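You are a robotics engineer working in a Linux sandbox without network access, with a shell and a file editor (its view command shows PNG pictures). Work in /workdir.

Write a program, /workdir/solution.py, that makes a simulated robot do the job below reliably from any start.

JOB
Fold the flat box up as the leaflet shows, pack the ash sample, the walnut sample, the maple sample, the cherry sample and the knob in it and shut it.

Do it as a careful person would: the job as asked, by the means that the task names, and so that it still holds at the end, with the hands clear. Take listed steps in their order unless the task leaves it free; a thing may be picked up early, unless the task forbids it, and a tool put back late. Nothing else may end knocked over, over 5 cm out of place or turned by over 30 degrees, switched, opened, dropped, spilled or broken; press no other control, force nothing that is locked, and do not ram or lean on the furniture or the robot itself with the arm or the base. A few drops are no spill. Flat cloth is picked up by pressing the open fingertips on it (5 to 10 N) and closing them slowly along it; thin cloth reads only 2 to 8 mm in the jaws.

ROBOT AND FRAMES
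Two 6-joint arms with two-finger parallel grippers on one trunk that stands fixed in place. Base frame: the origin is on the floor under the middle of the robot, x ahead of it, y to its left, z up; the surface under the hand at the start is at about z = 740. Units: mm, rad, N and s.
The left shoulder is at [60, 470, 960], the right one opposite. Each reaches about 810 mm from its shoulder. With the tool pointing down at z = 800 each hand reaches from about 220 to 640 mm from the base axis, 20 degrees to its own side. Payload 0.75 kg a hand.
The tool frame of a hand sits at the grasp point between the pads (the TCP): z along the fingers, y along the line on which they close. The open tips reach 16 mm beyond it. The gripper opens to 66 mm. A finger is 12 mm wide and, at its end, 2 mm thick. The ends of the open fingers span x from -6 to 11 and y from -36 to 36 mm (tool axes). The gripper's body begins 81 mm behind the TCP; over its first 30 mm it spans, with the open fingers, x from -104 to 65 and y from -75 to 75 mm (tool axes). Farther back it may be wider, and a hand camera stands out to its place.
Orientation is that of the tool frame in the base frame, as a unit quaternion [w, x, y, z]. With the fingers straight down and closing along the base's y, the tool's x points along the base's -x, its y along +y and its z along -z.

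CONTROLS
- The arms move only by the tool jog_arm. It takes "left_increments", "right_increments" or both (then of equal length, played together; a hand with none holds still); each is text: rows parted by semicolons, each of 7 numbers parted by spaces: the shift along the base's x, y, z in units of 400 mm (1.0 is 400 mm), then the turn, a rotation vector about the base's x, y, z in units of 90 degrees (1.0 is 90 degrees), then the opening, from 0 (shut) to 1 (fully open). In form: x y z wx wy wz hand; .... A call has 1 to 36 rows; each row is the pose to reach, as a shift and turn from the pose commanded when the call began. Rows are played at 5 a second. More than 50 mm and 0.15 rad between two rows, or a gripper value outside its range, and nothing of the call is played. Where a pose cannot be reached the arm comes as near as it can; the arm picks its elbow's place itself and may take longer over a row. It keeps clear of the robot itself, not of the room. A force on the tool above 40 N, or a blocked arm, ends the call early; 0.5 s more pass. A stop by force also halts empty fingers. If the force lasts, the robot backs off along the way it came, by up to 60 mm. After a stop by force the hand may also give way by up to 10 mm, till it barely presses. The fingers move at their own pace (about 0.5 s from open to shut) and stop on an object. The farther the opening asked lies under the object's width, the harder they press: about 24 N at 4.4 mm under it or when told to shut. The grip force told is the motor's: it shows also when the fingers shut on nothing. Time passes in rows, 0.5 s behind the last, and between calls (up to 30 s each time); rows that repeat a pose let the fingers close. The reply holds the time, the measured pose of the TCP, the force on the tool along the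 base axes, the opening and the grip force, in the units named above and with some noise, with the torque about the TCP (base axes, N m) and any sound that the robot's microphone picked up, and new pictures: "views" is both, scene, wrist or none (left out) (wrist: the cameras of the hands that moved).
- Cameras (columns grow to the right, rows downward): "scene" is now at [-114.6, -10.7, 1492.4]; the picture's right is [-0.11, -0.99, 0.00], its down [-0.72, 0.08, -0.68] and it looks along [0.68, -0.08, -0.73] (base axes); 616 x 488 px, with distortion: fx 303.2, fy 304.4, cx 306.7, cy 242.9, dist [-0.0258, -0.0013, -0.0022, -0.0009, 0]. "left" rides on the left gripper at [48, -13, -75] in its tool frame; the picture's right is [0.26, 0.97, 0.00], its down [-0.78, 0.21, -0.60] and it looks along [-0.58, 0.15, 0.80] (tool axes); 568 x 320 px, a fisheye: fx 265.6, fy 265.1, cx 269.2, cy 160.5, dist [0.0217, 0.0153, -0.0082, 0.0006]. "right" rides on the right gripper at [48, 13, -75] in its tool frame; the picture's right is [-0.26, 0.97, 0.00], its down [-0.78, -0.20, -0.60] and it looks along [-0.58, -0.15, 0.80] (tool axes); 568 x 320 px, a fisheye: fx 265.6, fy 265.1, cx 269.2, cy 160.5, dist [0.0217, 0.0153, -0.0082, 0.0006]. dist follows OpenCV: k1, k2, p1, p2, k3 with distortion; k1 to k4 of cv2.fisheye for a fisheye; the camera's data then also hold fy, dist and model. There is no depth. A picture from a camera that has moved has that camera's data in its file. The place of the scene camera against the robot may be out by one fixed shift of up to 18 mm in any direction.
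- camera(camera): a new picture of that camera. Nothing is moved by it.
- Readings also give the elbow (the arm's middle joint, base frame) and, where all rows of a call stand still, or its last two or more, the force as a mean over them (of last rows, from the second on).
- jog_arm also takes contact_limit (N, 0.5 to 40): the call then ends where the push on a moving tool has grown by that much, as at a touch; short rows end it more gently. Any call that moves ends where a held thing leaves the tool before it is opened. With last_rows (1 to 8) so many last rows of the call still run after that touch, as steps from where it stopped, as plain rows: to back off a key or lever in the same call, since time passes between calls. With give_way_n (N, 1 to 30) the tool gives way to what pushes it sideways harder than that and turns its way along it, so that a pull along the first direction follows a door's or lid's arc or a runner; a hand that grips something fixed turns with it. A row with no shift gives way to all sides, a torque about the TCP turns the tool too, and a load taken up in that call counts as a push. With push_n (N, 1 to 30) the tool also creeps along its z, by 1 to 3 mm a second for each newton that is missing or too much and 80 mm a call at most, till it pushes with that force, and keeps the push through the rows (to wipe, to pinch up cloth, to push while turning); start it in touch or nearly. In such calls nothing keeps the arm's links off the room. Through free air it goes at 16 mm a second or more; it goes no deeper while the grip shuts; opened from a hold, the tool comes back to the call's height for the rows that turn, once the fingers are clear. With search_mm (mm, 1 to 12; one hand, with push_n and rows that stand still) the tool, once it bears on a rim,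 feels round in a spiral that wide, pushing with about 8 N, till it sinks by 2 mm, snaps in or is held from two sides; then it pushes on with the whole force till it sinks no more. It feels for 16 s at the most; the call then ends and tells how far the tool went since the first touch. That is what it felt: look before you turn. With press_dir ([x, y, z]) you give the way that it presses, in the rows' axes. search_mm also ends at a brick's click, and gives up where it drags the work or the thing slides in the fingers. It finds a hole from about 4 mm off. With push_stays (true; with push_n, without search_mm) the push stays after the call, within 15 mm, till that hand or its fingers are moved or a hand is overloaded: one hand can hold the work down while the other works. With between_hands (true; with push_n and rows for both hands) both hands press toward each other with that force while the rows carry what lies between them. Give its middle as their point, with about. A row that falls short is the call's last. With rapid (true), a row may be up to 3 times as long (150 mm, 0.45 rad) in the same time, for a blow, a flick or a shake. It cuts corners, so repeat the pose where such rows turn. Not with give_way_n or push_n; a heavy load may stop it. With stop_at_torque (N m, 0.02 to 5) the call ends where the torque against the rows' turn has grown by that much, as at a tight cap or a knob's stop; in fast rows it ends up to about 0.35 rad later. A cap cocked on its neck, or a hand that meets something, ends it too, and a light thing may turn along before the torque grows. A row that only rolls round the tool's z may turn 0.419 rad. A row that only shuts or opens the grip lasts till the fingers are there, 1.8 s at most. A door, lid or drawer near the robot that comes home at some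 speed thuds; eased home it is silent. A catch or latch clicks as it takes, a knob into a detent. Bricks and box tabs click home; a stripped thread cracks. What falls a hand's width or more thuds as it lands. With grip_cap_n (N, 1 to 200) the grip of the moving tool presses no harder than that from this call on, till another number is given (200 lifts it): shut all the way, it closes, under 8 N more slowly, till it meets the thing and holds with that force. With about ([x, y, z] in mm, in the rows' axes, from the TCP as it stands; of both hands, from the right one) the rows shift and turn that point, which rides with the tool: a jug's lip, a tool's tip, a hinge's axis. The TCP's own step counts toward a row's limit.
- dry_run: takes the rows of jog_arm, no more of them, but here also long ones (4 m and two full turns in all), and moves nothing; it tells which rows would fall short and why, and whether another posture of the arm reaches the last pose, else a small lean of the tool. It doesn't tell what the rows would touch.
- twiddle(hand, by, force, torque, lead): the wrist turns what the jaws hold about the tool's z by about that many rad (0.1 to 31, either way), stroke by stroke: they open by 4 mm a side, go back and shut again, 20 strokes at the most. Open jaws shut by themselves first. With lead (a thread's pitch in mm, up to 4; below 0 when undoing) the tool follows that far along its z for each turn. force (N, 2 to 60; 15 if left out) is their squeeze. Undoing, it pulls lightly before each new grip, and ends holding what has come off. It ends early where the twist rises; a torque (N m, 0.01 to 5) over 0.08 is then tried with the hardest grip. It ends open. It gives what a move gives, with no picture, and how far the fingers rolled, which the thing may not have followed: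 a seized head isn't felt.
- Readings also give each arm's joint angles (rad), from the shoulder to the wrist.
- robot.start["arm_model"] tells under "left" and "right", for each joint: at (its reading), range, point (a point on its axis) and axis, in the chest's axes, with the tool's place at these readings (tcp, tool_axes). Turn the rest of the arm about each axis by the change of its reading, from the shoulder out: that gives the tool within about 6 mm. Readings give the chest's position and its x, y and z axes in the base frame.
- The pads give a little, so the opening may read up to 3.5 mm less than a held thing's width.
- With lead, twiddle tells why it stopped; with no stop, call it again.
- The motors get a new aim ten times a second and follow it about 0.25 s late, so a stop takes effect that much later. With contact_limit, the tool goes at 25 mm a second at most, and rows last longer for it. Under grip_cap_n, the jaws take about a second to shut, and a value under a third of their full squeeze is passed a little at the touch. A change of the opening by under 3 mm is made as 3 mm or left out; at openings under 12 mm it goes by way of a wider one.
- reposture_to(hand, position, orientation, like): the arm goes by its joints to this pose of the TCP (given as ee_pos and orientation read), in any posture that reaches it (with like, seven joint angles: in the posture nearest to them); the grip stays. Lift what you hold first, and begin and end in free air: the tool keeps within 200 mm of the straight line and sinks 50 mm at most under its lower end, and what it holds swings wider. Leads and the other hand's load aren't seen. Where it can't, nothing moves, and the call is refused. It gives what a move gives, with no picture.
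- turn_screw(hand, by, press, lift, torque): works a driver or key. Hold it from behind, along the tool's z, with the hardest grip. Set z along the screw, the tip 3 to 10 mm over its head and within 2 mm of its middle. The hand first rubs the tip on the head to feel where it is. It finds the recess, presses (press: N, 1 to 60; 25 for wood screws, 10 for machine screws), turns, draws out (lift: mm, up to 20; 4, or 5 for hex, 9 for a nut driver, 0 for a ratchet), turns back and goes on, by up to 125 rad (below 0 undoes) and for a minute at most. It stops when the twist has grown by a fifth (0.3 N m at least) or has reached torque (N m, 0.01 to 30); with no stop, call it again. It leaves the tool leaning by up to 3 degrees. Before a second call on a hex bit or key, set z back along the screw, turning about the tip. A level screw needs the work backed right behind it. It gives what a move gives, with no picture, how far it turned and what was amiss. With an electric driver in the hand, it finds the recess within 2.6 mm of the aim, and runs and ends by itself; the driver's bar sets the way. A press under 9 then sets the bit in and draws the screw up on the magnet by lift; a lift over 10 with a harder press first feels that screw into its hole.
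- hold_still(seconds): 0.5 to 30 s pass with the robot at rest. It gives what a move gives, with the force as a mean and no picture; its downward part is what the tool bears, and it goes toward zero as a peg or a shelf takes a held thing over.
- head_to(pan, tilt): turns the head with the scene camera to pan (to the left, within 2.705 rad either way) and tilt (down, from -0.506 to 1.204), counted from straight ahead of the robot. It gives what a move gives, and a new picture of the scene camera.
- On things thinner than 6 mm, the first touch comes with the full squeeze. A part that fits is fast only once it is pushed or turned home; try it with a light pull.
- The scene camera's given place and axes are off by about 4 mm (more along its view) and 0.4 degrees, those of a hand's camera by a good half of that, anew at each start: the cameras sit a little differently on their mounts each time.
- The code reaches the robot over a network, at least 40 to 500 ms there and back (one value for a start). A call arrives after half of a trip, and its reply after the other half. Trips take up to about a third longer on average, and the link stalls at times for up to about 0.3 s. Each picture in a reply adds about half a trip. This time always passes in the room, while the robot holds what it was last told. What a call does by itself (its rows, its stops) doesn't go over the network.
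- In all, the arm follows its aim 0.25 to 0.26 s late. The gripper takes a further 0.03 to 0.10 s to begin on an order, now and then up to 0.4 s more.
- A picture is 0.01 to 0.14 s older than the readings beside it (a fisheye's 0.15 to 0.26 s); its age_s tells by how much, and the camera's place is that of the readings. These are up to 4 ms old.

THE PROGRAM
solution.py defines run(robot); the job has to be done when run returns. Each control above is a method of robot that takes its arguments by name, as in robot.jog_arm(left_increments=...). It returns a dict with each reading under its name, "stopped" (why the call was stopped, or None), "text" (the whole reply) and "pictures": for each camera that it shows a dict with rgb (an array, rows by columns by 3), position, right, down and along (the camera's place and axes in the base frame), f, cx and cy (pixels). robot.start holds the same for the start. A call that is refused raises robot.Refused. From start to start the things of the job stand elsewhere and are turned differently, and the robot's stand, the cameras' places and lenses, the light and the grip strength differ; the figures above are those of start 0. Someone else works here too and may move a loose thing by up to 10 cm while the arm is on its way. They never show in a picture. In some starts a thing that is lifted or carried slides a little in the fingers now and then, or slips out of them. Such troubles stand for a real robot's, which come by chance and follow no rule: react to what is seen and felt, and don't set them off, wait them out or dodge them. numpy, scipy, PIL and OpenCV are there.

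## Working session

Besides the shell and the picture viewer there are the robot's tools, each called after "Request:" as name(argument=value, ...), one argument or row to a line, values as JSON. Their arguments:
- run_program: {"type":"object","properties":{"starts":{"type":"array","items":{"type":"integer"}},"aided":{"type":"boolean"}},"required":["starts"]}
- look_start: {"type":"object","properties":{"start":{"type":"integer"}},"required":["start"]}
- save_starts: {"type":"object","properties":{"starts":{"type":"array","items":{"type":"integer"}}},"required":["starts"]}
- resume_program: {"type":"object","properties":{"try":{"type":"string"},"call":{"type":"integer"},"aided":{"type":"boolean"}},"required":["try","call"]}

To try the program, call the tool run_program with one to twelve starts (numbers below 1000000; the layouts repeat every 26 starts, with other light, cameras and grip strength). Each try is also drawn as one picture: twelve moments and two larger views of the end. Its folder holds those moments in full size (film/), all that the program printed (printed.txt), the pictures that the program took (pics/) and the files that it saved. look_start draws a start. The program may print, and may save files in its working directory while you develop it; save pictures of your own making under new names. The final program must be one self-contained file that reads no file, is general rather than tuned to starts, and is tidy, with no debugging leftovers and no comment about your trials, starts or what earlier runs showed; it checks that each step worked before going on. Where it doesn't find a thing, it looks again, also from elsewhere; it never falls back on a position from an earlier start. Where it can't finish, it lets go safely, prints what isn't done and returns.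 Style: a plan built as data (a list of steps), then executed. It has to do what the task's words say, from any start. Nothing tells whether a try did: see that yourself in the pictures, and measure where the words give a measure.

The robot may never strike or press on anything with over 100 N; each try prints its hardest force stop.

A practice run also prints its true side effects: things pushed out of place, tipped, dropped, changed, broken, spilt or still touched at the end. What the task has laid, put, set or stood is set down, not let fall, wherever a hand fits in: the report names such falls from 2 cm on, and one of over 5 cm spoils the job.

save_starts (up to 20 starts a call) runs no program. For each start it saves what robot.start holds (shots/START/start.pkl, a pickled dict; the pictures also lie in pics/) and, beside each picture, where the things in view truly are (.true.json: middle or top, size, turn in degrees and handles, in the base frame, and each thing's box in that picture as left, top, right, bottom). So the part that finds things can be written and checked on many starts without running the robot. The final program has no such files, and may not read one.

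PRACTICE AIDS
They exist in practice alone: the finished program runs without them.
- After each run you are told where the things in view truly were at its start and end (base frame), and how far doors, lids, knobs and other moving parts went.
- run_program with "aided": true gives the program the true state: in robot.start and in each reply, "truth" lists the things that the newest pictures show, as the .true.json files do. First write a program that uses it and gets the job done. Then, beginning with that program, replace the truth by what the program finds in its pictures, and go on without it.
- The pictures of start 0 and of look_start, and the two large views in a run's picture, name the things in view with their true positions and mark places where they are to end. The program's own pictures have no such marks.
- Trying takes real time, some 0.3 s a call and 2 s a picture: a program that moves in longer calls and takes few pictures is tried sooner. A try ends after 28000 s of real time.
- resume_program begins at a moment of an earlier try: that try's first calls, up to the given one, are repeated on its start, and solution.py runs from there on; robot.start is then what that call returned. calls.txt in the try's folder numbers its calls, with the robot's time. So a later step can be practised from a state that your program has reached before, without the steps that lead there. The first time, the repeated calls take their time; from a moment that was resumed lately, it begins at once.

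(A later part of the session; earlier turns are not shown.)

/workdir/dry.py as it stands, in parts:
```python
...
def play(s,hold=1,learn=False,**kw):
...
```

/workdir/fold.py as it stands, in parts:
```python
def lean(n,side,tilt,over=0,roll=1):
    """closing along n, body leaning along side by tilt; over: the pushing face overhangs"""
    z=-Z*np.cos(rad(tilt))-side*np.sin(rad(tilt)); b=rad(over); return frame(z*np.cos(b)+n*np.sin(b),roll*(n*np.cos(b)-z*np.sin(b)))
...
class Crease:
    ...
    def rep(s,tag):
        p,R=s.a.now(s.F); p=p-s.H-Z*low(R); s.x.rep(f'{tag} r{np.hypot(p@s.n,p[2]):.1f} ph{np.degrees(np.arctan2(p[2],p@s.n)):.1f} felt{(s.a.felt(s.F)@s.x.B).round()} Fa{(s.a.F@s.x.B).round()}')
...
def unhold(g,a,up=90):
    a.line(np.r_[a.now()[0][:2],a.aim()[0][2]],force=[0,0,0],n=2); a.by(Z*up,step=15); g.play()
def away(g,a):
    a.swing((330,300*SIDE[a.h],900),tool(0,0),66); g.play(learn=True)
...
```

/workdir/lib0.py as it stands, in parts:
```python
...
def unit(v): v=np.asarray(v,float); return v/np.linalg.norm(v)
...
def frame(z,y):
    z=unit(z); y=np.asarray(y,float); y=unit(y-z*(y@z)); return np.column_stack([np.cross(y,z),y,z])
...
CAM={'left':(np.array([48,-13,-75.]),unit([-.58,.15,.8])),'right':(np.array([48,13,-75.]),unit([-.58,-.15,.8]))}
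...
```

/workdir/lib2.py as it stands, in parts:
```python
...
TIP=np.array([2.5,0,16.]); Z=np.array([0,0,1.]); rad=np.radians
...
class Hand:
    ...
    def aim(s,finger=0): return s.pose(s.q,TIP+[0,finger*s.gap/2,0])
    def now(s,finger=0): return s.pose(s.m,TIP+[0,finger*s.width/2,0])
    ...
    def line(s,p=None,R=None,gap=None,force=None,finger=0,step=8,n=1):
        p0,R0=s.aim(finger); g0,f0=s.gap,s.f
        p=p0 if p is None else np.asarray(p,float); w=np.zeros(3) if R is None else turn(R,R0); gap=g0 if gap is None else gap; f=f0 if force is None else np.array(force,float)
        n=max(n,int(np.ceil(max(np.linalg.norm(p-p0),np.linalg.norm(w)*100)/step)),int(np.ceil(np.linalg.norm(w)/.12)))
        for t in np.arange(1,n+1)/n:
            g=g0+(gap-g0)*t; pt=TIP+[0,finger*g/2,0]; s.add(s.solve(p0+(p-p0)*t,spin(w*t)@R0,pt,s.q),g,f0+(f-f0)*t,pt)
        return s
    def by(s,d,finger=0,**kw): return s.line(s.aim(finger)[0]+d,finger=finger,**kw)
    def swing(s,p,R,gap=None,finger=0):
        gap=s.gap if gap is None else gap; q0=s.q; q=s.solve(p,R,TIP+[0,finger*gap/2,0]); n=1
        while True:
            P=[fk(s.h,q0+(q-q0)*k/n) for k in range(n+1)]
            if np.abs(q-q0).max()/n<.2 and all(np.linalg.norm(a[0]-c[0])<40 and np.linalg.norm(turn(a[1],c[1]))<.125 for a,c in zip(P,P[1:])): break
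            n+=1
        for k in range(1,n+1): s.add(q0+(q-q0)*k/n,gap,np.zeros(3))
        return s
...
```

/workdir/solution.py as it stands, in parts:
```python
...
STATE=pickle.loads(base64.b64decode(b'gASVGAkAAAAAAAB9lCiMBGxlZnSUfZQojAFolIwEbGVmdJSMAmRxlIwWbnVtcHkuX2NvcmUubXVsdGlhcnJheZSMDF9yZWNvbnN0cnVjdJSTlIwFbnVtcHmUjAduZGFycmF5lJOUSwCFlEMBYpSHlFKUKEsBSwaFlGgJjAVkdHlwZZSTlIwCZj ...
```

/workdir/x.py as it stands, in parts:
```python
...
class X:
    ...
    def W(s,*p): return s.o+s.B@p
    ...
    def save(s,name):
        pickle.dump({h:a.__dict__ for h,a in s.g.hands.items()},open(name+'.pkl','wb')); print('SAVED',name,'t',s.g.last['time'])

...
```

```bash
cd /workdir && cat clr.py boxm.py x.py mk.sh mkr.py
```

```text
from scipy.spatial import cKDTree
def _box(x,y,z,st=12):
    g=[np.linspace(a,b,max(2,int(np.ceil((b-a)/st))+1)) for a,b in (x,y,z)]; P=np.array(np.meshgrid(*g)).reshape(3,-1).T
    return P[np.any([(P[:,i]==g[i][0])|(P[:,i]==g[i][-1]) for i in range(3)],0)]
HULL=np.vstack([_box((-25,25),(-75,75),(-119,-72)),_box((25,65),(-30,30),(-105,-72)),_box((-104,-25),(-28,28),(-150,-100)),_box((-35,35),(-35,35),(-200,-119))])
def finger_pts(gap):
    out=[]
    for d in (0,4,9,16,24,34,46,60,74,88):
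        for sx in np.linspace(-2.5-min(d,50)*.49,7.5+min(d,60)*.22,2 if d<15 else 3):
            for t in (0,2+min(d,50)*.49):
                out+=[(sx,s*(gap/2+t),16-d) for s in (1,-1)]
    return np.array(out)
def cloud(a,q,gap):
    p,R=a.pose(q,np.zeros(3)); w=p-199.8*R[:,2]; sh=np.array([60,470*SIDE[a.h],960.]); el=sh+Rz(-SIDE[a.h]*q[0])@Ry(q[1])@[59.5,0,300]
    return p+np.vstack([finger_pts(gap),HULL])@R.T,np.vstack([np.linspace(w,el,16),np.linspace(el,sh,10)])
def clearance(l,r,ql=None,qr=None,gl=None,gr=None):
    A,a=cloud(l,l.q if ql is None else ql,l.gap if gl is None else gl); B,b=cloud(r,r.q if qr is None else qr,r.gap if gr is None else gr)
    TA,Ta=cKDTree(A),cKDTree(a)
    return min(TA.query(B)[0].min(),TA.query(b)[0].min()-40,Ta.query(B)[0].min()-40,Ta.query(b)[0].min()-80)
def _both(half): return half+[(-u,v) for u,v in half[::-1]]
def _panels():
    P={'base':(None,None,None,_both([(91.5,91.5),(91.5,-91.5)])),
       'fw':('base',(0,91.5),(0,1),_both([(90,142.5),(90,91.5)])),
       'top':('fw',(0,142.5),(0,1),_both([(89,150),(89,142.5)])),
       'in':('top',(0,150),(0,1),_both([(33,198.5),(33,201.5),(67,201.5),(67,198.5),(86.1,198.5),(88.5,150)])),
       'bw':('base',(0,-91.5),(0,-1),_both([(90,-91.5),(90,-142.8)])),
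       'lid':('bw',(0,-142.8),(0,-1),_both([(87,-142.8),(87,-316)])),
       'flap':('lid',(0,-316),(0,-1),_both([(81.5,-316),(70,-357.8)]))}
    for n,s in (('N',-1),('F',1)):
        P[n+'s']=('base',(91.5*s,0),(s,0),[(91.5*s,88.3),(142.5*s,88.3),(142.5*s,-88.3),(91.5*s,-88.3)])
        for e,t in (('fe',1),('be',-1)): P[n+e]=(n+'s',(118*s,88.3*t),(0,t),[(u*s,v*t) for u,v in [(95.5,88.3),(95.5,147.8),(130.4,147.8),(140.5,127.5),(140.5,88.3)]])
        P[n+'w']=('lid',(87*s,-230),(s,0),[(u*s,v) for u,v in [(87,-147.2),(104.4,-157.3),(116.6,-172.1),(129.3,-196.2),(129.3,-292.2),(87,-314.5)]])
    return P
PANELS=_panels()
def placements(o,yaw,ang):
    """each panel's map from flat coordinates (u, v, height over mid-card) to the base frame"""
    T={}
    for n,(par,h,d,_) in PANELS.items():
        if par is None: T[n]=(Rz(rad(yaw)),np.array([o[0],o[1],o[2]+1.5])); continue
        R,t=T[par]; Q=spin(np.cross([*d,0],Z)*rad(ang.get(n,0))); h=np.array([*h,0.]); T[n]=(R@Q,t+R@(h-Q@h))
    return T
def to_card(P,T,n):
    R,t=T[n]; L=(P-t)@R; poly=np.array(PANELS[n][3],float); a=poly; d=np.roll(poly,-1,0)-a; e=L[:,None,:2]-a
    k=np.clip((e*d).sum(2)/(d*d).sum(1),0,1); side=np.linalg.norm(e-k[...,None]*d,axis=2).min(1)
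    cr=((a[:,1]>L[:,1:2])!=(a[:,1]+d[:,1]>L[:,1:2]))&(e[...,0]<d[:,0]*e[...,1]/np.where(d[:,1]==0,1e-9,d[:,1]))
    return np.hypot(np.where(cr.sum(1)%2,0,side),np.maximum(np.abs(L[:,2])-1.5,0))
SHORT={'right side':'Ns','left side':'Fs','right front ear':'Nfe','left front ear':'Ffe','right back ear':'Nbe','left back ear':'Fbe','front wall':'fw','wall top':'top','inner wall':'in','back wall':'bw','lid':'lid','right lid wing':'Nw','left lid wing':'Fw','lid flap':'flap'}
PIV={'Ns':(-91.5,0),'Fs':(91.5,0),'fw':(0,91.5),'bw':(0,-91.5),'lid':(0,-142.8),'flap':(0,-316)}; UP={'lid':['back wall'],'flap':['back wall','lid']}
class X:
    def __init__(s,robot,start,state=None):
        s.r=robot; s.g=Rig(robot,CALS[start]); s.A={}; s.told={}; s.touch=()
        if state: 
            for h in SIDE: s.g.hands[h].__dict__.update(state[h])
        else: s.g.home()
        s.box()
    def box(s):
        s.seen=s.r.camera(camera='scene'); s.locate(s.seen)
    def locate(s,reply):
        T={t['name']:t for t in reply['truth']}; t=T['flat box']; o=np.array(t['centre'][:2]); y=rad(t['yaw']+180)
        M=[((0,0),o)]+[(PIV[SHORT[k[9:]]],np.array(v['pivot'][:2])) for k,v in T.items() if k[9:] in SHORT and SHORT[k[9:]] in PIV and all(abs(T.get('flat box '+n,{'now':99})['now'])<3 for n in UP.get(SHORT[k[9:]],[]))]
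        A=np.array([[1,0,-(Rz(y)@[*p,0])[1]] for p,_ in M]+[[0,1,(Rz(y)@[*p,0])[0]] for p,_ in M]+[[0,0,60]]); e=np.array([c-o-(Rz(y)@[*p,0])[:2] for p,c in M]); d=np.linalg.lstsq(A,np.r_[e[:,0],e[:,1],0],rcond=None)[0]
        s.A.update({SHORT[k[9:]]:v['now'] for k,v in T.items() if k[9:] in SHORT})
        s.o=np.array([*(o+d[:2]),740.]); s.yaw=(np.degrees(y+d[2])+180)%360-180; s.B=Rz(rad(s.yaw))
    def item(s,n): return [t for t in s.r.camera(camera='scene')['truth'] if t['name'].startswith(n)][0]
    def W(s,*p): return s.o+s.B@p
    def ang(s,n): return tr(s.g.last).get({v:k for k,v in SHORT.items()}[n])
    def rep(s,tag,*hs,finger=0):
        t=tr(s.g.last); b=t.get('box',[[0,0,0],0,0])
        print(tag,*[f'{a.h[0]}{(a.now(finger)[0]-s.o)@s.B} F{(a.F@s.B).round()} g{a.width}/{a.squeeze}' for a in hs],'box',[int(v) for v in b[0]],int(b[1]),b[2] or '',' '.join(f'{SHORT[k]}={v:.0f}' for k,v in t.items() if k in SHORT and abs(v-s.told.get(k,0))>1.5)); s.told.update({k:v for k,v in t.items() if k in SHORT and abs(v-s.told.get(k,0))>1.5})
    def save(s,name):
        pickle.dump({h:a.__dict__ for h,a in s.g.hands.items()},open(name+'.pkl','wb')); print('SAVED',name,'t',s.g.last['time'])

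def reach(a,p,az,roll=0,tilts=range(0,46,5)):
    for t in tilts:
        try:
            if a.solve(p,tool(az,t,roll))[2]>.45: return t
        except ValueError: pass
def land(g,a,p,R,gap,finger=0,up=70):
    a.swing(p+Z*up,R,gap,finger); g.play(learn=True); a.line(p+Z*12,finger=finger,step=20); g.play(learn=True); a.line(p+Z*4,finger=finger,step=4); g.play(learn=True)
def slide(x,a,p,R,q,R2,gap=66,f=10):
    g=x.g; land(g,a,p,R,gap); a.line(p,step=2); a.line(force=[0,0,-f],n=2); a.line(force=unit(q-p)*f*.4-f*Z,n=2); a.line(q,R2,step=10); g.play()
    for k in range(3):
        if np.linalg.norm((a.now()[0]-q)[:2])<3: break
        a.line(force=[*a.felt()[:2],-f],n=2); g.play()
    a.line(np.r_[a.now()[0][:2],q[2]],force=[0,0,-5],n=2); a.by(Z*70,force=[0,0,0],step=15); g.play()
def park(x):
    g=x.g; l=g.left
    for n,sx in (('cherry',330),('knob',400),('ash',468),('walnut',538),('maple',605)):
        for k in range(2):
            t=x.item(n); p=np.array([*t['centre'][:2],745.]); ra=np.degrees(np.arctan2(p[1]-470,p[0]-60)); az=ra if n=='knob' else t['yaw']+90; tilt=reach(l,p,az,tilts=range(0,16,5))
            if tilt is not None: break
            p[2]=758; tl=reach(l,p,ra); q=np.array([520,200,758.]); slide(x,l,p,tool(ra,tl),q,tool(np.clip(ra-az-45,-90,0),tl),25,8); l.swing((330,330,950),tool(0,0)); g.play()
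        w=34 if n=='knob' else 48
        land(g,l,p,tool(az,tilt),66); l.line(p,step=3); l.line(gap=w-6,n=3); g.play(2); l.by(Z*32); q=np.array([sx,305,745.]); l.line(q+Z*32,tool(-90,tilt),step=25); g.play(learn=True)
        l.line(q+Z*6); g.play(learn=True); l.line(q,step=2); l.line(gap=w+10,n=3); g.play(); l.by(Z*70,step=20); l.swing((330,330,900),tool(-45,0)); g.play()
#!/bin/sh
cat lib0.py lib2.py clr.py boxm.py cals.py x.py fold.py "$@" > solution.py
import sys,pickle,glob,re,base64
# mkr.py run state files... : builds solution.py that starts from a saved state
run=glob.glob(f'runs/{sys.argv[1]}_*')[0]; st=open(f'{run}/{sys.argv[2]}.pkl','rb').read()
src=''.join(open(f).read() for f in ['lib0.py','lib2.py','clr.py','boxm.py','cals.py','x.py','fold.py']+sys.argv[3:])
open('solution.py','w').write(src+f'\nimport base64\nSTATE=pickle.loads(base64.b64decode({base64.b64encode(st)!r}))\n')
t=[l.split()[3] for l in open(run+'/printed.txt') if l.startswith('SAVED '+sys.argv[2])][-1]
print(run,[l.strip() for l in open(run+'/calls.txt') if l.split()[1]==t])
```

```bash
cd /workdir && cat fold.py e8.py e12.py e13.py dry.py
```

```text
def lean(n,side,tilt,over=0,roll=1):
    """closing along n, body leaning along side by tilt; over: the pushing face overhangs"""
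    z=-Z*np.cos(rad(tilt))-side*np.sin(rad(tilt)); b=rad(over); return frame(z*np.cos(b)+n*np.sin(b),roll*(n*np.cos(b)-z*np.sin(b)))
def low(R): return 6.5*abs(R[2,0])
def hold(g,a,p,R,f=20,gap=66):
    p=p+Z*(low(R)+abs(R[2,1])*gap/2); land(g,a,p,R,gap); a.line(p,step=2); a.line(force=[0,0,-f],n=3); g.play()
def bring(x,a,o,yaw=0,f=20):
    g=x.g
    for k in range(3):
        p,R=a.now(); T=Rz(rad(yaw-x.yaw)); q=np.r_[o,740]+T@(p-x.o); q[2]=a.aim()[0][2]
        if np.linalg.norm(q-p)<5 and abs(yaw-x.yaw)<2: break
        a.line(force=unit((q-p)*[1,1,0])*5-10*Z,n=2); a.line(q,T@a.aim()[1],step=10); g.play()
        for j in range(3):
            if np.linalg.norm((a.now()[0]-q)[:2])<3: break
            a.line(force=[*a.felt()[:2],-10],n=2); g.play()
        a.line(np.r_[a.now()[0][:2],q[2]],force=[0,0,-f],n=2); g.play(); x.box()
class Crease:
    def __init__(s,x,name,H,n,L,a,Rf,b,T=.18):
        s.x,s.name,s.H,s.n,s.L,s.a,s.b,s.T=x,name,x.W(*H,1.5),x.B@[*n,0],L,a,b,T; s.R=Rf; s.F=int(np.sign(Rf(0)[:,1]@s.n)); s.down=-b.f[2]
    def out(s,t): return s.n*np.cos(rad(t))+Z*np.sin(rad(t))
    def at(s,t,r,off=1.5): return s.H+r*s.out(t)-off*s.out(t+90)
    def rep(s,tag):
        p,R=s.a.now(s.F); p=p-s.H-Z*low(R); s.x.rep(f'{tag} r{np.hypot(p@s.n,p[2]):.1f} ph{np.degrees(np.arctan2(p[2],p@s.n)):.1f} felt{(s.a.felt(s.F)@s.x.B).round()} Fa{(s.a.F@s.x.B).round()}')
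    def push(s,p,f,t=0,**kw):
        R=s.R(t); s.a.line(None if p is None else p+Z*low(R),R,force=f,finger=s.F,**kw); s.b.line(force=-f*[1,1,0]-Z*s.down,n=len(s.a.rows)-len(s.b.rows))
    def tip(s): p,R=s.a.now(s.F); p=p-s.H-Z*low(R); return np.array([p@s.n,p[2]])
    def force(s,t):
        ft=1000*s.T/s.L*np.clip((t-s.rest)/12,0,1); return ft*s.out(t+90)-s.out(t)*np.clip(ft/np.tan(rad(np.clip(t,1,90)))+np.interp(t,[30,70],[7,0]),0,s.f)
    def lift(s,f=7,enough=30,stages=((1,2,3),(4.5,6,8),(10,12,14),(17,20,23),(26,29,32),(35,38,41))):
        g,a,F=s.x.g,s.a,s.F; p=s.at(0,s.L+4); R=s.R(0); s.f=f; s.rest=0; s.most=0
        land(g,a,p+Z*low(R),R,66,F,40); s.push(p,-3*Z,step=2); g.play()
        s.push(s.at(0,s.L),-s.n*(f+3)-3*Z,step=2); g.play(2); e=s.tip(); s.rep('edge'); s.H=s.H+s.n*(e[0]+.7-s.L)+Z*(e[1]+1.5)*.5
        for T in stages:
            for t in T: s.push(s.at(t,s.L-.7),s.force(t),step=3)
            g.play(1); e=s.tip()
            if np.hypot(*e)<s.L-5: s.rep('slipped'); break
            s.most=np.degrees(np.arctan2(e[1]+1.5,e[0]))
            if s.most>enough: break
        s.rest=max(0,.6*(s.most-12)); s.push(s.at(s.most,s.L+8),0*Z,step=4); s.push(s.at(0,s.L+8)+Z*2,0*Z,step=6); g.play(); s.rep('back')
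        return s.most>enough-5
    def point(s,t):
        d=s.L*np.sin(rad(s.rest))-1
        if t<=90: return s.at(t,s.L)-Z*d
        return s.at(t,s.L-d)
    def angle(s):
        e=s.tip()
        return np.degrees(np.arccos(min(1,(e[0]-1.5)/s.L))) if e[0]>1.5 else np.degrees(np.arctan2(e[1],e[0])+np.arcsin(1.5/np.hypot(*e)))%360
    def bend(s,angles,rep=True,t0=None):
        g,a,F=s.x.g,s.a,s.F; t0=s.rest if t0 is None else t0
        for t1 in angles:
            for t in np.linspace(t0,t1,int(abs(t1-t0)/5)+2)[1:]: s.push(s.point(t),s.force(t),t,step=4,gap=np.interp(t,[90,130],[66,30]))
            g.play(); t0=t1; est=s.angle()
            if t1>45: s.T+=np.clip(rad(t1-est)*s.L*.25*s.L/1000,-.05,.05)
            if rep: s.rep(f'bend{t1} est{est:.0f} T{s.T:.2f}')
    def press(s,t):
        for k in range(6):
            if s.angle()>t-1.5: break
            s.push(s.point(t),s.a.f+s.out(t+90)*np.clip(t-s.angle(),2,5),t,n=3); s.x.g.play(2)
        s.rep(f'pressed {k} est{s.angle():.0f}')
    def free(s,t0,t1):
        for t in np.linspace(t0,t1,10)[1:]: s.push(s.point(t),s.a.f*(.6 if t>t1 else 0),t,step=6,gap=np.interp(t,[90,130],[66,30]))
        s.x.g.play(2); s.rep('free')
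def unhold(g,a,up=90):
    a.line(np.r_[a.now()[0][:2],a.aim()[0][2]],force=[0,0,0],n=2); a.by(Z*up,step=15); g.play()
def away(g,a):
    a.swing((330,300*SIDE[a.h],900),tool(0,0),66); g.play(learn=True)
def side(x,s,l0,roll,most=158):
    g=x.g; r,l=g.right,g.left; U,V=x.B[:,0],x.B[:,1]; n='NF'[s>0]+'s'; x.touch=(n,)
    c=Crease(x,n,(91.5*s,((l.now()[0]-x.o)@V)-15),(s,0),51,r,lambda t:lean(s*U,-V,np.interp(t,[50,90],[l0,35]),-3,roll),l,.15)
    if not c.lift(): raise RuntimeError('lift')
    c.bend([c.rest+1,25,35,45,55,65,78,90,105,120,135],rep=False); c.bend([148,most],t0=135,rep=False); c.press(most); c.free(most,65); x.A[n]=86
    r.by(Z*50-V*30,step=15); g.play(); x.touch=()
def ear(x,a,s,t,roll,most=170,tilt=12):
    g=x.g; sd='NF'[s>0]; n=sd+'bf'[t>0]+'e'; th=rad(x.ang(sd+'s')); U,V=x.B[:,0],x.B[:,1]; x.touch=(n,sd+'s')
    up=s*U*np.cos(th)+Z*np.sin(th); out=s*U*np.sin(th)-Z*np.cos(th); al=t*V; C=x.W(91.5*s,88.3*t,1.5)+up*30
    z=-up*np.cos(rad(tilt))-al*np.sin(rad(tilt))
    def at(ph,r,back=0):
        h=rad(ph/2); b=-out*np.cos(h)-al*np.sin(h); R=frame(z,roll*np.cross(z,b)); reach=max(5,(9.4 if roll>0 else 14.8)-20*(z@b))
        return C+b*(r*np.sin(h)-1.5*np.cos(h)-reach-back),R,min(66,2*(r*np.cos(h)+1.5*np.sin(h)))
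    rr=lambda ph:np.interp(ph,[0,60,110,150],[32,36,46,52])
    p,R,gap=at(-45,34,10); a.swing(p+Z*70,R,gap); g.play(learn=True); a.line(p,step=12); g.play(learn=True)
    for part in ([-35,-20,-10,0,10,20,30,40],range(50,101,10),range(110,141,10),[most-10,most,most]):
        for ph in part: a.line(*at(ph,rr(ph)),step=6)
        g.play()
    x.rep(n+f' {ph}',a)
    for ph in range(150,79,-10): a.line(*at(ph,min(rr(ph),40),2),step=8)
    x.A[n]=92; a.by(Z*60,step=12); g.play(); x.rep(n+' free',a); x.touch=()

def carry(x,a,s,v,o,yaw=0,tilt=15,roll=1):
    g=x.g; U,V=x.B[:,0],x.B[:,1]; x.touch=('NF'[s>0]+'s',); p=x.W(92.5*s,v,30); R=lean(U,V*SIDE[a.h],tilt,0,roll)
    a.swing(p+Z*70,R,40); g.play(learn=True); a.line(p,step=12); a.line(gap=0,n=3); g.play(2); T=Rz(rad(yaw-x.yaw)); q=np.r_[o,740]+T@(p-x.o)
    a.line(q,T@R,step=10); x.o=np.r_[o,740.]; x.yaw=yaw; x.B=T@x.B; g.play(learn=True); a.line(n=2); a.line(gap=30,n=3); a.by(Z*60,step=15); g.play(); x.box(); x.rep('carried',a); x.touch=()
def front(x,a,roll):
    g=x.g; U,V=x.B[:,0],x.B[:,1]; x.touch=('fw','top','in'); b=g.right
    c=Crease(x,'top',(0,144.5),(0,1),54,a,lambda t:lean(V,U,0,-3,roll),b,.15)
    if not c.lift(enough=36): raise RuntimeError('lift')
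    c.bend([c.rest+1,30,45,55]); R=c.R(0); F=c.F; H=x.W(0,91.5,1.5)
    def P(f,m,r,off): return H+51*c.out(f)+7.5*c.out(f+m/2)+r*c.out(f+m)-off*c.out(f+m+90)
    for part in ((5,10,15,20,25,30),(35,40,45,50,55,60),(65,70,75,80,85,90)):
        for f in part:
            m=np.interp(f,[0,50],[55,35]); p=P(f,m,35,1.5) if f+m>=90 else P(f,m,48.5,1.5)-13.5*Z
            c.push(p,-V*np.interp(f,[0,45],[4,2]),step=5,gap=np.interp(f,[45,80],[66,30]))
        g.play(); x.rep(f'front {f}',a,finger=F)
    for m in range(40,81,10): c.push(P(90,m,35,1.5),c.out(180+m)*3,step=5)
    g.play(); x.rep('rolled 80',a,finger=F)
    for m in range(70,19,-10): c.push(P(90,m,35,1.5),0*Z,step=8)
    for f in (80,65,50,35): c.push(P(f,20,35,1.5),0*Z,step=8)
    a.by(Z*70,step=15); g.play(); x.rep('free',a); x.save('s6')
def tuck(x,a,roll):
    g=x.g; U,V=x.B[:,0],x.B[:,1]; x.touch=('fw','top','in'); R=lean(V,U,0,-3,roll); F=-int(np.sign(R[:,1]@V)); H=x.W(0,91.5,1.5); out=lambda t:V*np.cos(rad(t))+Z*np.sin(rad(t))
    def P(f,m,r,off): return H+51*out(f)+7.5*out(f+m*.57)+r*out(f+m)-off*out(f+m+90)
    a.line(P(45,20,35,20)+Z*60,R,finger=F,step=20,gap=66); a.line(P(45,20,35,20),finger=F,step=15); g.play(learn=True)
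    for f in range(50,91,5): a.line(P(f,35,35,6),finger=F,step=5,force=-V*2)
    for part in (range(45,106,10),range(110,136,5),range(140,151,5)):
        for m in part:
            p=P(90,m,np.interp(m,[100,150],[35,45]),np.interp(m,[25,90],[4,1.5])); a.line(p,finger=F,step=4,gap=np.interp(m,[45,90],[66,50]),force=-Z*np.interp(m,[25,90],[1,4])-V*np.interp(m,[25,90],[3,0]))
        g.play(); x.rep(f'roll {m}',a,finger=F)
    a.line(x.W(0,58,3),finger=F,step=3,force=-4*Z); g.play(2); x.rep('down',a,finger=F)
    for gap in (28,0,0,0):
        a.line(x.W(0,93-max(gap,10.5)/2,4),gap=gap,n=2,force=[0,0,0]); g.play(3); x.rep(f'pinch {gap}',a)
    a.line(gap=35,n=3); g.play(2); x.rep('open',a); a.by(Z*70,step=15); g.play(); x.rep('up',a); x.touch=()
def run(robot):
    x=X(robot,21); g=x.g; r=g.right; l=g.left
    park(x); x.box()
    p=x.W(0,-150,3); slide(x,r,p,tool(0,0),np.array([425,50-150,743.]),tool(-x.yaw,0)); r.swing((380,-400,900),tool(0,0)); g.play(); x.box(); print(x.o,x.yaw)
    x.save('s1')
def run(robot):
    x=X(robot,21,STATE); g=x.g; r=g.right; l=g.left; U,V=x.B[:,0],x.B[:,1]
    side(x,-1,0,-1); x.box(); ear(x,r,-1,-1,-1); unhold(g,l); away(g,l); x.box()
    carry(x,r,-1,-10,(378,-72),-4,roll=-1); away(g,r); x.box(); U,V=x.B[:,0],x.B[:,1]
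    hold(g,l,x.W(-35,20,3),lean(U,V,35,0,1),gap=40); x.box(); x.save('s3')
    side(x,1,12,1); x.box(); ear(x,r,1,-1,1); r.by(Z*40,step=20); g.play(); unhold(g,l); away(g,l); x.box(); x.save('s4')
    carry(x,r,-1,-10,(412,42),0,roll=-1); U,V=x.B[:,0],x.B[:,1]
    hold(g,r,x.W(0,-35,3),lean(U,-V,40,0,1),gap=0); x.box()
    ear(x,l,1,1,1); x.box(); ear(x,l,-1,1,-1); x.box(); x.save('s5')
    front(x,l,1); x.save('s7')
def run(robot):
    x=X(robot,21,STATE); g=x.g; r=g.right; l=g.left; U,V=x.B[:,0],x.B[:,1]
    tuck(x,l,1); x.save('s7')
import sys,pickle
G={'__name__':'dry'}; exec(open('solution.py').read(),G); np=G['np']; X,Rig=G['X'],G['Rig']
o=eval(sys.argv[1]) if len(sys.argv)>1 else (428,41); ANG=eval('dict(%s)'%sys.argv[2]) if len(sys.argv)>2 else {}; XS=[]; seen={}
class R:
    start=pickle.load(open('shots/21/start.pkl','rb'))
    def __getattr__(s,n): return lambda **k:s.start
def say(key,val,txt):
    if key not in seen or val<seen[key][0]: seen[key]=(val,txt)
def play(s,hold=1,learn=False,**kw):
    H=[a for a in s.hands.values() if a.rows]; n=max(len(a.rows) for a in H)
    at=lambda a,k:a.rows[min(k,len(a.rows)-1)] if a.rows else (0,0,a.gap,a.q)
    c=min(G['clearance'](s.left,s.right,at(s.left,k)[3],at(s.right,k)[3],at(s.left,k)[2],at(s.right,k)[2]) for k in range(n)); f=sys._getframe(1); where=[]
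    while f.f_code.co_name!='<module>': where.append(f.f_code.co_name+(':%d'%(f.f_lineno-f.f_code.co_firstlineno) if f.f_code.co_name=='run' else '')); f=f.f_back
    where='<'.join(where)
    if c<22: say(where+' clearance',c,round(c))
    x=XS[0]; T=G['placements'](x.o,x.yaw,x.A)
    for a in H:
        Q=np.array([r[3] for r in a.rows]); C=[G['cloud'](a,r[3],r[2])[0] for r in a.rows[::2]+a.rows[-1:]]; nh=len(G['HULL']); B=np.vstack([c[-nh:] for c in C]); Fi=np.vstack([c[16:-nh] for c in C]); z=B[:,2].min()-740
        if z<15: say(where+' low body '+a.h,z,round(z))
        d=np.maximum(B[:,0]-220,B[:,2]-833).min()
        if d<10: say(where+' plate '+a.h,d,round(d))
        for p in T:
            if np.abs(T[p][0][2,2])<.98 and p not in x.touch:
                for nm,P,lim in (('body',B,10),('finger',Fi,5)):
                    d=G['to_card'](P,T,p).min()
                    if d<lim: say(f'{where} {a.h} {nm} near {p}',d,round(d))
        if len(Q)>1 and np.abs(np.diff(Q,axis=0)).max()>.25: say(where+' jump '+a.h,0,np.abs(np.diff(Q,axis=0)).max(0).round(2).tolist())
        if Q[:,2].min()<.45 or np.abs(Q[:,4]).min()<.2 or Q[:,1].max()>1.17 or np.abs(Q[:,[3,5]]).max()>2.95: say(where+' near limit '+a.h,-Q[:,1].max(),(Q.min(0).round(2).tolist(),Q.max(0).round(2).tolist()))
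        a.rows=[]; a.m=a.q.copy(); a.width=a.gap
    return s.last
Rig.play=play; Rig.home=lambda s:None
def box(s):
    if not hasattr(s,'o'): s.o=np.array([*o,740.]); s.yaw=0; s.B=np.eye(3); XS.append(s); s.A.update(ANG)
X.box=box; X.ang=lambda s,n:s.A.get(n,0); G["Crease"].rep=lambda *a:None; X.rep=lambda *a,**k:None; X.save=lambda *a:None; X.locate=lambda *a:None
def bring(x,a,o,yaw=0,f=20):
    p,Rm=a.aim(); T=G['Rz'](np.radians(yaw-x.yaw)); a.line(np.r_[o,740]+T@(p-x.o),T@Rm,step=10); x.o=np.r_[o,740.]; x.yaw=yaw; x.B=T@x.B; A=x.A; x.A={}; x.g.play(); x.A=A
G['bring']=bring
try: G['run'](R()); print('dry ok')
except ValueError as e:
    import traceback; print('FAIL',e,[(f.name,f.line[:70]) for f in traceback.extract_tb(e.__traceback__)[1:-2]])
for k,v in seen.items(): print(k,v[1])
```

```bash
cd /workdir && cat > e14.py <<'EOF'
def run(robot):
    x=X(robot,21,STATE); g=x.g; r=g.right; l=g.left; U,V=x.B[:,0],x.B[:,1]; x.touch=('fw','top','in')
    R=lean(U,V,0,0,1); p=x.W(0,86,54)
    l.swing(p+Z*40,R,66); g.play(learn=True); l.line(p+Z*6); g.play(learn=True); l.line(p,step=2); g.play(); x.rep('touch',l)
    for f in (5,10,15,20,25):
        l.line(force=[0,0,-f],n=2); g.play(2); x.rep(f'press {f}',l)
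    print(g.last['text'])
    l.by(Z*50,force=[0,0,0],step=10); g.play(views='both'); x.rep('up',l); x.save('s8')
EOF
python3 mkr.py 035 s7 e14.py && python3 dry.py 413,36 Ns=88,Fs=88,fw=90
```

```text
runs/035_start21 ['228 513.7 s jog_arm']
time: 0.0
left_ee_pos: [329.2, 713.8, 1039.2]
left_orientation: [-0.011, -0.001, 1.0, -0.009]
left_contact_force: [0.5, -0.1, 0.9]
left_ft_torque: [-0.03, -0.03, -0.02]
left_finger_gap: 66.0
left_finger_force: 0.1
left_joint angles: [-0.735, 0.031, 0.0, 1.602, -0.002, 1.534, -0.733]
left_elbow: [111.0, 516.2, 1257.9]
right_ee_pos: [335.2, -111.1, 1044.6]
right_orientation: [-0.007, -0.003, 1.0, -0.01]
right_contact_force: [-0.2, 0.2, -0.2]
right_ft_torque: [-0.01, 0.01, -0.01]
right_finger_gap: 66.0
right_finger_force: 0.1
right_joint angles: [0.916, 0.347, 0.0, 1.148, 0.0, 1.67, 0.911]
right_elbow: [156.2, -344.8, 1221.8]
chest position: [0.0, 0.0, 959.9]
chest axes: [[1.0, 0.0, 0.0], [0.0, 1.0, 0.0], [0.0, 0.0, 1.0]]
head pan, tilt: [0.094, 0.866]
dry ok
```

Request:
resume_program(
  try="035_start21",
  call=228,
  aided=true,
)

```text
start 21: the program ran to its end; ended at 531 s after 10 calls; force stops 0; side effects: sample box is still touched; picture: runs/036_start21/film.png
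truly, at the start (base frame, mm): flat box middle [431.0, -215.0, 741.0], turned -179.0 degrees; ash sample middle [331.0, 35.0, 749.0], turned -56.0 degrees; flat box inside top [432.0, -216.0, 743.0], turned -179.0 degrees; walnut sample middle [426.0, 51.0, 749.0], turned -94.0 degrees; maple sample middle [598.0, 55.0, 749.0], turned -74.0 degrees; cherry sample middle [415.0, 126.0, 749.0], turned -91.0 degrees; knob middle [515.0, 127.0, 754.0], turned -86.0 degrees; flat box right front ear middle [313.0, -98.0, 741.0], turned to -0.0 degrees (shut 90.0, open 0.0); flat box front wall middle [430.0, -97.0, 741.0], turned to -0.0 degrees (shut 90.0, open 0.0); flat box wall top middle [430.0, -68.0, 741.0], turned to -0.0 degrees (shut 90.0, open 0.0); flat box right side middle [314.0, -216.0, 741.0], turned to 0.0 degrees (shut 90.0, open 0.0); flat box inner wall middle [429.0, -40.0, 741.0], turned to -0.0 degrees (shut 90.0, open 0.0); flat box left front ear middle [547.0, -96.0, 741.0], turned to -0.0 degrees (shut 90.0, open 0.0); flat box right back ear middle [316.0, -333.0, 741.0], turned to 0.0 degrees (shut 90.0, open 0.0); flat box left side middle [549.0, -213.0, 741.0], turned to 0.0 degrees (shut 90.0, open 0.0); flat box back wall middle [433.0, -332.0, 741.0], turned to -0.0 degrees (shut 90.0, open 0.0)
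truly, at the end (base frame, mm): flat box middle [413.0, 36.0, 741.0], turned 179.0 degrees; ash sample middle [472.0, 310.0, 749.0], turned -180.0 degrees; flat box inside top [413.0, 34.0, 743.0], turned 179.0 degrees; walnut sample middle [541.0, 305.0, 749.0], turned 179.0 degrees; maple sample middle [607.0, 306.0, 749.0], turned 179.0 degrees; cherry sample middle [333.0, 308.0, 749.0], turned 179.0 degrees; knob middle [404.0, 305.0, 754.0], turned -139.0 degrees; flat box wall top middle [414.0, 124.0, 794.0], turned to 69.8 degrees (shut 90.0, open 0.0); flat box back wall middle [411.0, -81.0, 741.0], turned to 0.0 degrees (shut 90.0, open 0.0); flat box left back ear middle [474.0, -53.0, 767.0], turned to 90.9 degrees (shut 90.0, open 0.0); flat box right back ear middle [349.0, -50.0, 767.0], turned to 92.7 degrees (shut 90.0, open 0.0); flat box inner wall middle [414.0, 120.0, 770.0], turned to 108.0 degrees (shut 90.0, open 0.0); flat box front wall middle [414.0, 127.0, 767.0], turned to 89.7 degrees (shut 90.0, open 0.0); flat box left side middle [504.0, 35.0, 767.0], turned to 90.4 degrees (shut 90.0, open 0.0); flat box right side middle [321.0, 37.0, 767.0], turned to 90.2 degrees (shut 90.0, open 0.0); flat box left front ear middle [476.0, 123.0, 767.0], turned to 89.6 degrees (shut 90.0, open 0.0)
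truly, parts that move: flat box right front ear turns from 90 (shut) to 0 (open) degrees: -0 at the start, -0 to 92.3 on the way, 89.6 at the end; flat box front wall turns from 90 (shut) to 0 (open) degrees: -0 at the start, -0 to 90.6 on the way, 89.7 at the end; flat box wall top turns from 90 (shut) to 0 (open) degrees: -0 at the start, -0 to 98 on the way, 69.8 at the end; flat box right side turns from 90 (shut) to 0 (open) degrees: 0 at the start, 0 to 90.3 on the way, 90.2 at the end; flat box inner wall turns from 90 (shut) to 0 (open) degrees: -0 at the start, -0 to 109.2 on the way, 108 at the end; flat box left front ear turns from 90 (shut) to 0 (open) degrees: -0 at the start, -0 to 93.6 on the way, 89.6 at the end; flat box right back ear turns from 90 (shut) to 0 (open) degrees: 0 at the start, 0 to 92.7 on the way, 92.7 at the end; flat box left side turns from 90 (shut) to 0 (open) degrees: 0 at the start, 0 to 90.4 on the way, 90.4 at the end
touch l[ 0.2 85.8 56.8] F[0. 1. 5.] g66.0/0.1 box [413, 36, 741] 179  top=70 in=108 fw=90 Fbe=91 Ffe=90 Nbe=93 Nfe=90 Fs=90
press 5 l[ 0.2 85.8 56.8] F[ 0. -0. 12.] g66.0/0.1 box [413, 36, 741] 179  
press 10 l[ 0.  85.8 56.7] F[ 0.  1. 15.] g65.6/0.1 box [413, 36, 741] 179  
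press 15 l[ 0.1 85.7 56.7] F[ 1.  1. 20.] g65.6/0.0 box [413, 36, 741] 179  
press 20 l[ 0.1 85.8 56.6] F[ 2. -1. 23.] g65.6/0.1 box [413, 36, 741] 179  
press 25 l[ 0.  85.8 56.6] F[ 3. -0. 27.] g65.6/0.0 box [413, 36, 741] 179  
time: 528.8
left_ee_pos: [415.8, 120.8, 812.3]
left_orientation: [0.003, 0.696, 0.718, -0.008]
left_contact_force: [2.7, -0.8, 26.7]
left_mean force: [2.84, -0.46, 26.6]
left_ft_torque: [0.12, 0.8, -0.06]
left_finger_gap: 65.6
left_finger_force: 0.0
left_joint angles: [0.77, 0.677, 0.0, 1.396, 0.017, 1.063, -0.778]
left_elbow: [228.0, 307.1, 1156.0]
right_ee_pos: [407.7, -7.3, 752.1]
right_orientation: [-0.208, 0.619, 0.722, 0.227]
right_contact_force: [-0.8, 3.5, 21.7]
right_mean force: [-0.42, 2.82, 21.86]
right_ft_torque: [0.24, 0.04, -0.02]
right_finger_gap: 0.0
right_finger_force: 24.3
right_joint angles: [0.777, 0.86, 0.0, 1.422, 0.883, 0.59, 1.506]
right_elbow: [249.9, -283.0, 1109.8]
left joints allow a turn about the tool's z of: [2.269, -3.84]
chest position: [-0.5, 0.0, 959.9]
chest axes: [[1.0, 0.0, 0.0005], [0.0, 1.0, 0.0001], [-0.0005, -0.0001, 1.0]]
head pan, tilt: [0.094, 0.866]
up l[ -1.2  87.1 102. ] F[ 0.  0. -2.] g66.0/0.1 box [413, 36, 741] 179  Ns=90
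SAVED s8 t 530.7
```

```bash
cd /workdir && ls runs/036_start21 runs/036_start21/pics runs/036_start21/film; cat mont.py; cat runs/036_start21/calls.txt | tail -12
```

```text
runs/036_start21:
calls.txt
film
film.png
pics
printed.txt
s8.pkl
solution.py

runs/036_start21/film:
00_477s.png
01_477s.png
02_502s.png
03_502s.png
04_502s.png
05_514s.png
06_514s.png
07_531s.png
08_531s.png
09_531s.png
10_531s.png
11_531s.png

runs/036_start21/pics:
275_scene.json
275_scene.png
284_left.json
284_left.png
284_scene.json
284_scene.png
import cv2,glob,sys,numpy as np
# mont.py out cols scale files...   (wrist pictures are turned upright)
out,cols,sc=sys.argv[1],int(sys.argv[2]),float(sys.argv[3]); ims=[]
for f in sys.argv[4:]:
    im=cv2.imread(f)
    if f.endswith(('left.png','right.png')): im=im[::-1,::-1].copy()
    elif im.shape[0]==488: im=cv2.resize(im[150:390,95:521],(568,320),interpolation=cv2.INTER_CUBIC)
    im=(255*np.clip(im/np.percentile(im,97),0,1)**0.7).astype(np.uint8)
    im=cv2.resize(im,None,fx=sc,fy=sc,interpolation=cv2.INTER_CUBIC if sc>1 else cv2.INTER_AREA); cv2.putText(im,f.split('/')[-1][:-4],(5,18),0,.55,(0,0,255),2); ims.append(im)
while len(ims)%cols: ims.append(ims[0]*0)
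cv2.imwrite(out,np.vstack([np.hstack(ims[i:i+cols]) for i in range(0,len(ims),cols)]))
227 511.7 s jog_arm
228 513.7 s jog_arm
229 513.9 s camera
230 517.6 s jog_arm
231 519.5 s jog_arm
232 521.1 s jog_arm
233 522.6 s jog_arm
234 524.2 s jog_arm
235 525.7 s jog_arm
236 527.2 s jog_arm
237 528.8 s jog_arm
238 530.7 s jog_arm
```

View /workdir/runs/036_start21/film.png

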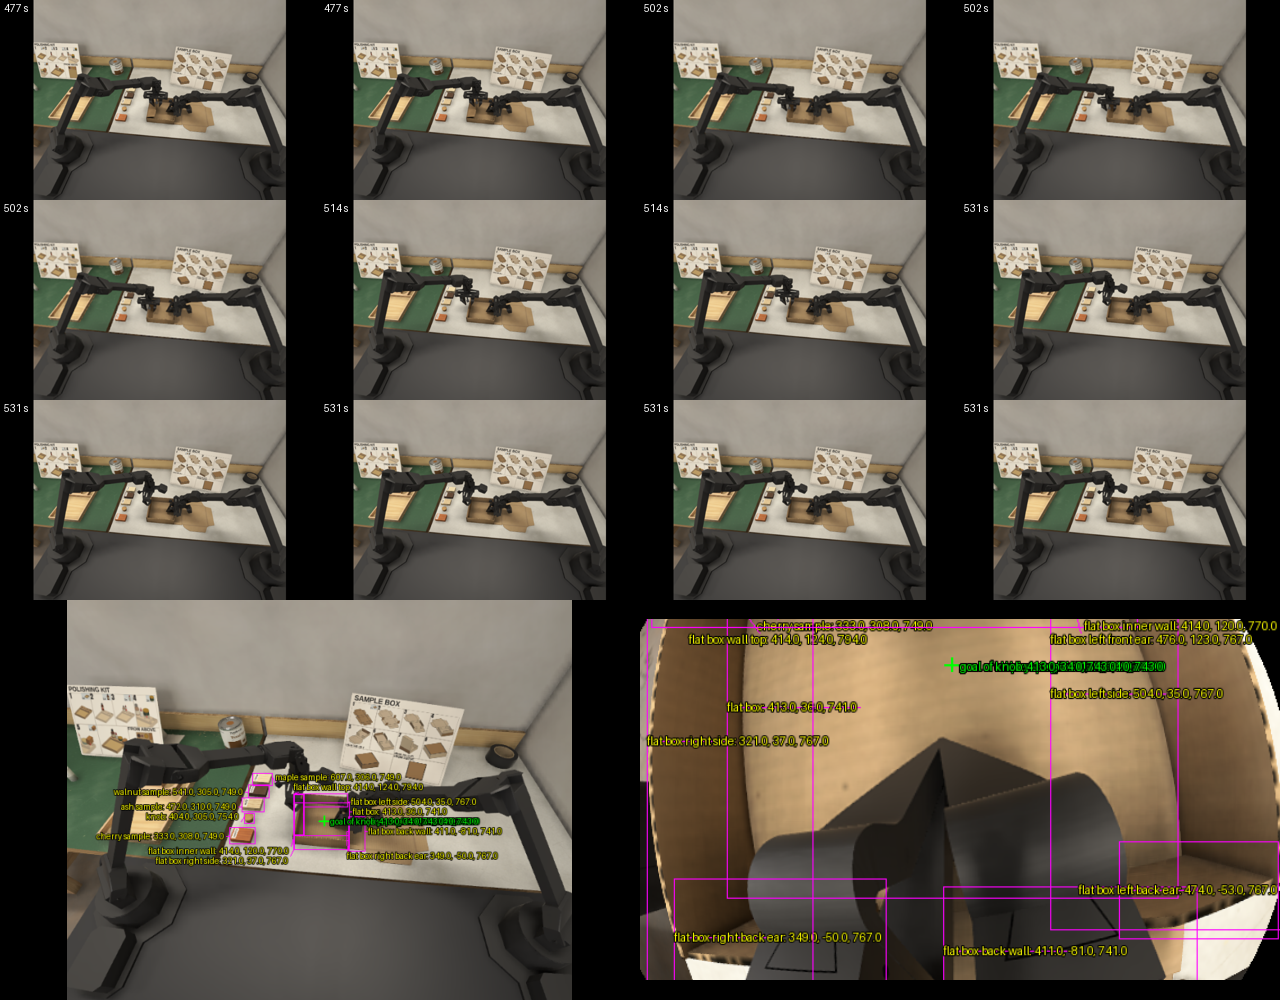

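```bash
cd /workdir && cat > e14.py <<'EOF'
def look(x,a,eye,target,up,tag=''):
    """put the hand's camera at eye looking at target; tool y is along up x view"""
    c,d=CAM[a.h]; al=unit(target-eye); 
    A=frame(d,[0,1,0]); Bm=frame(al,up); R=Bm@A.T
    a.swing(eye-R@c+R@TIP,R); x.g.play(2,learn=True,views='wrist')
def run(robot):
    x=X(robot,21,STATE); g=x.g; r=g.right; l=g.left; U,V=x.B[:,0],x.B[:,1]; x.touch=('fw','top','in')
    away(g,l)
    r.line(np.r_[r.now()[0][:2],r.aim()[0][2]],force=[0,0,0],n=2); r.by(Z*15,step=5); g.play()
    for u in (-45,45):
        r.line(x.W(u,45,25),lean(U,-V,20,0,1),gap=66,step=10); g.play(2,views='wrist')
        r.line(x.W(u,30,25),lean(U,-V,0,0,1),gap=66,step=10); g.play(2,views='wrist')
EOF
python3 mkr.py 036 s8 e14.py && python3 dry.py 413,36 Ns=88,Fs=88,fw=90 | tail -8
```

```text
runs/036_start21 ['238 530.7 s jog_arm']
FAIL right cannot reach [368.   69.8 765. ] [('run', '')]
run:5 right finger near Ns 0
```

```bash
cd /workdir && cat > e14.py <<'EOF'
def run(robot):
    x=X(robot,21,STATE); g=x.g; r=g.right; l=g.left; U,V=x.B[:,0],x.B[:,1]; x.touch=('fw','top','in')
    away(g,l); unhold(g,r,120)
    r.swing(x.W(0,0,130),lean(U,-V,25,0,-1),66); g.play()
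    for u in (-30,30):
        r.line(x.W(u,60,15),lean(U,-V,25,0,-1),gap=66,step=15); g.play(2,views='wrist')
    r.line(x.W(0,30,100),step=15); g.play(); x.save('s9')
EOF
python3 mkr.py 036 s8 e14.py && python3 dry.py 413,36 Ns=88,Fs=88,fw=90 | tail -4
```

```text
runs/036_start21 ['238 530.7 s jog_arm']
FAIL right joint limit [413.  96. 755.] [ 0.9  1.3  0.4  0.2  1.1 -0.8] [('run', '')]
run:5 right finger near Ns 4
```

```bash
cd /workdir && sed -i 's/x.W(u,60,15),lean(U,-V,25,0,-1)/x.W(u,55,20),lean(U,-V,33,0,-1)/; s/(-30,30)/(-25,15)/' e14.py && python3 mkr.py 036 s8 e14.py && python3 dry.py 413,36 Ns=88,Fs=88,fw=90,Nbe=90,Fbe=90 | tail -4
```

```text
runs/036_start21 ['238 530.7 s jog_arm']
dry ok
```

Request:
resume_program(
  try="036_start21",
  call=238,
  aided=true,
)

```text
start 21: the program ran to its end; ended at 551 s after 7 calls; force stops 0; side effects: none; picture: runs/037_start21/film.png
truly, at the start (base frame, mm): flat box middle [431.0, -215.0, 741.0], turned -179.0 degrees; ash sample middle [331.0, 35.0, 749.0], turned -56.0 degrees; flat box inside top [432.0, -216.0, 743.0], turned -179.0 degrees; walnut sample middle [426.0, 51.0, 749.0], turned -94.0 degrees; maple sample middle [598.0, 55.0, 749.0], turned -74.0 degrees; cherry sample middle [415.0, 126.0, 749.0], turned -91.0 degrees; knob middle [515.0, 127.0, 754.0], turned -86.0 degrees; flat box right front ear middle [313.0, -98.0, 741.0], turned to -0.0 degrees (shut 90.0, open 0.0); flat box front wall middle [430.0, -97.0, 741.0], turned to -0.0 degrees (shut 90.0, open 0.0); flat box wall top middle [430.0, -68.0, 741.0], turned to -0.0 degrees (shut 90.0, open 0.0); flat box right side middle [314.0, -216.0, 741.0], turned to 0.0 degrees (shut 90.0,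 open 0.0); flat box inner wall middle [429.0, -40.0, 741.0], turned to -0.0 degrees (shut 90.0, open 0.0); flat box left front ear middle [547.0, -96.0, 741.0], turned to -0.0 degrees (shut 90.0, open 0.0); flat box right back ear middle [316.0, -333.0, 741.0], turned to 0.0 degrees (shut 90.0, open 0.0); flat box left side middle [549.0, -213.0, 741.0], turned to 0.0 degrees (shut 90.0, open 0.0); flat box back wall middle [433.0, -332.0, 741.0], turned to -0.0 degrees (shut 90.0, open 0.0)
truly, at the end (base frame, mm): flat box middle [411.0, 34.0, 741.0], turned 179.0 degrees; ash sample middle [472.0, 310.0, 749.0], turned -180.0 degrees; flat box inside top [411.0, 32.0, 743.0], turned 179.0 degrees; walnut sample middle [541.0, 305.0, 749.0], turned 179.0 degrees; maple sample middle [607.0, 306.0, 749.0], turned 179.0 degrees; cherry sample middle [333.0, 308.0, 749.0], turned 179.0 degrees; knob middle [404.0, 305.0, 754.0], turned -139.0 degrees; flat box wall top middle [412.0, 122.0, 794.0], turned to 69.8 degrees (shut 90.0, open 0.0); flat box inner wall middle [412.0, 118.0, 770.0], turned to 107.7 degrees (shut 90.0, open 0.0); flat box front wall middle [412.0, 125.0, 767.0], turned to 89.7 degrees (shut 90.0, open 0.0); flat box right front ear middle [350.0, 123.0, 767.0], turned to 89.6 degrees (shut 90.0, open 0.0); flat box left side middle [502.0, 33.0, 767.0], turned to 90.4 degrees (shut 90.0, open 0.0); flat box right side middle [319.0, 35.0, 767.0], turned to 90.2 degrees (shut 90.0, open 0.0); flat box right back ear middle [347.0, -52.0, 767.0], turned to 92.7 degrees (shut 90.0, open 0.0); flat box left back ear middle [473.0, -55.0, 767.0], turned to 90.9 degrees (shut 90.0, open 0.0); flat box back wall middle [409.0, -84.0, 741.0],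 turned to -0.0 degrees (shut 90.0, open 0.0)
truly, parts that move: flat box right front ear turns from 90 (shut) to 0 (open) degrees: -0 at the start, -0 to 89.6 on the way, 89.6 at the end; flat box front wall turns from 90 (shut) to 0 (open) degrees: -0 at the start, -0 to 89.8 on the way, 89.7 at the end; flat box wall top turns from 90 (shut) to 0 (open) degrees: -0 at the start, -0 to 70 on the way, 69.8 at the end; flat box right side turns from 90 (shut) to 0 (open) degrees: 0 at the start, 0 to 90.3 on the way, 90.2 at the end; flat box inner wall turns from 90 (shut) to 0 (open) degrees: -0 at the start, -0 to 108.7 on the way, 107.7 at the end; flat box left front ear turns from 90 (shut) to 0 (open) degrees: -0 at the start, -0 to 89.6 on the way, 89.6 at the end; flat box right back ear turns from 90 (shut) to 0 (open) degrees: 0 at the start, 0 to 92.7 on the way, 92.7 at the end; flat box left side turns from 90 (shut) to 0 (open) degrees: 0 at the start, 0 to 90.4 on the way, 90.4 at the end
SAVED s9 t 551.0
```

```bash
cd /workdir && ls runs/037_start21/pics && python3 mont.py pics/m.png 1 1.8 runs/037_start21/pics/*right.png
```

```text
286_left.json
286_left.png
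286_scene.json
286_scene.png
287_scene.json
287_scene.png
291_right.json
291_right.png
292_right.json
292_right.png
```

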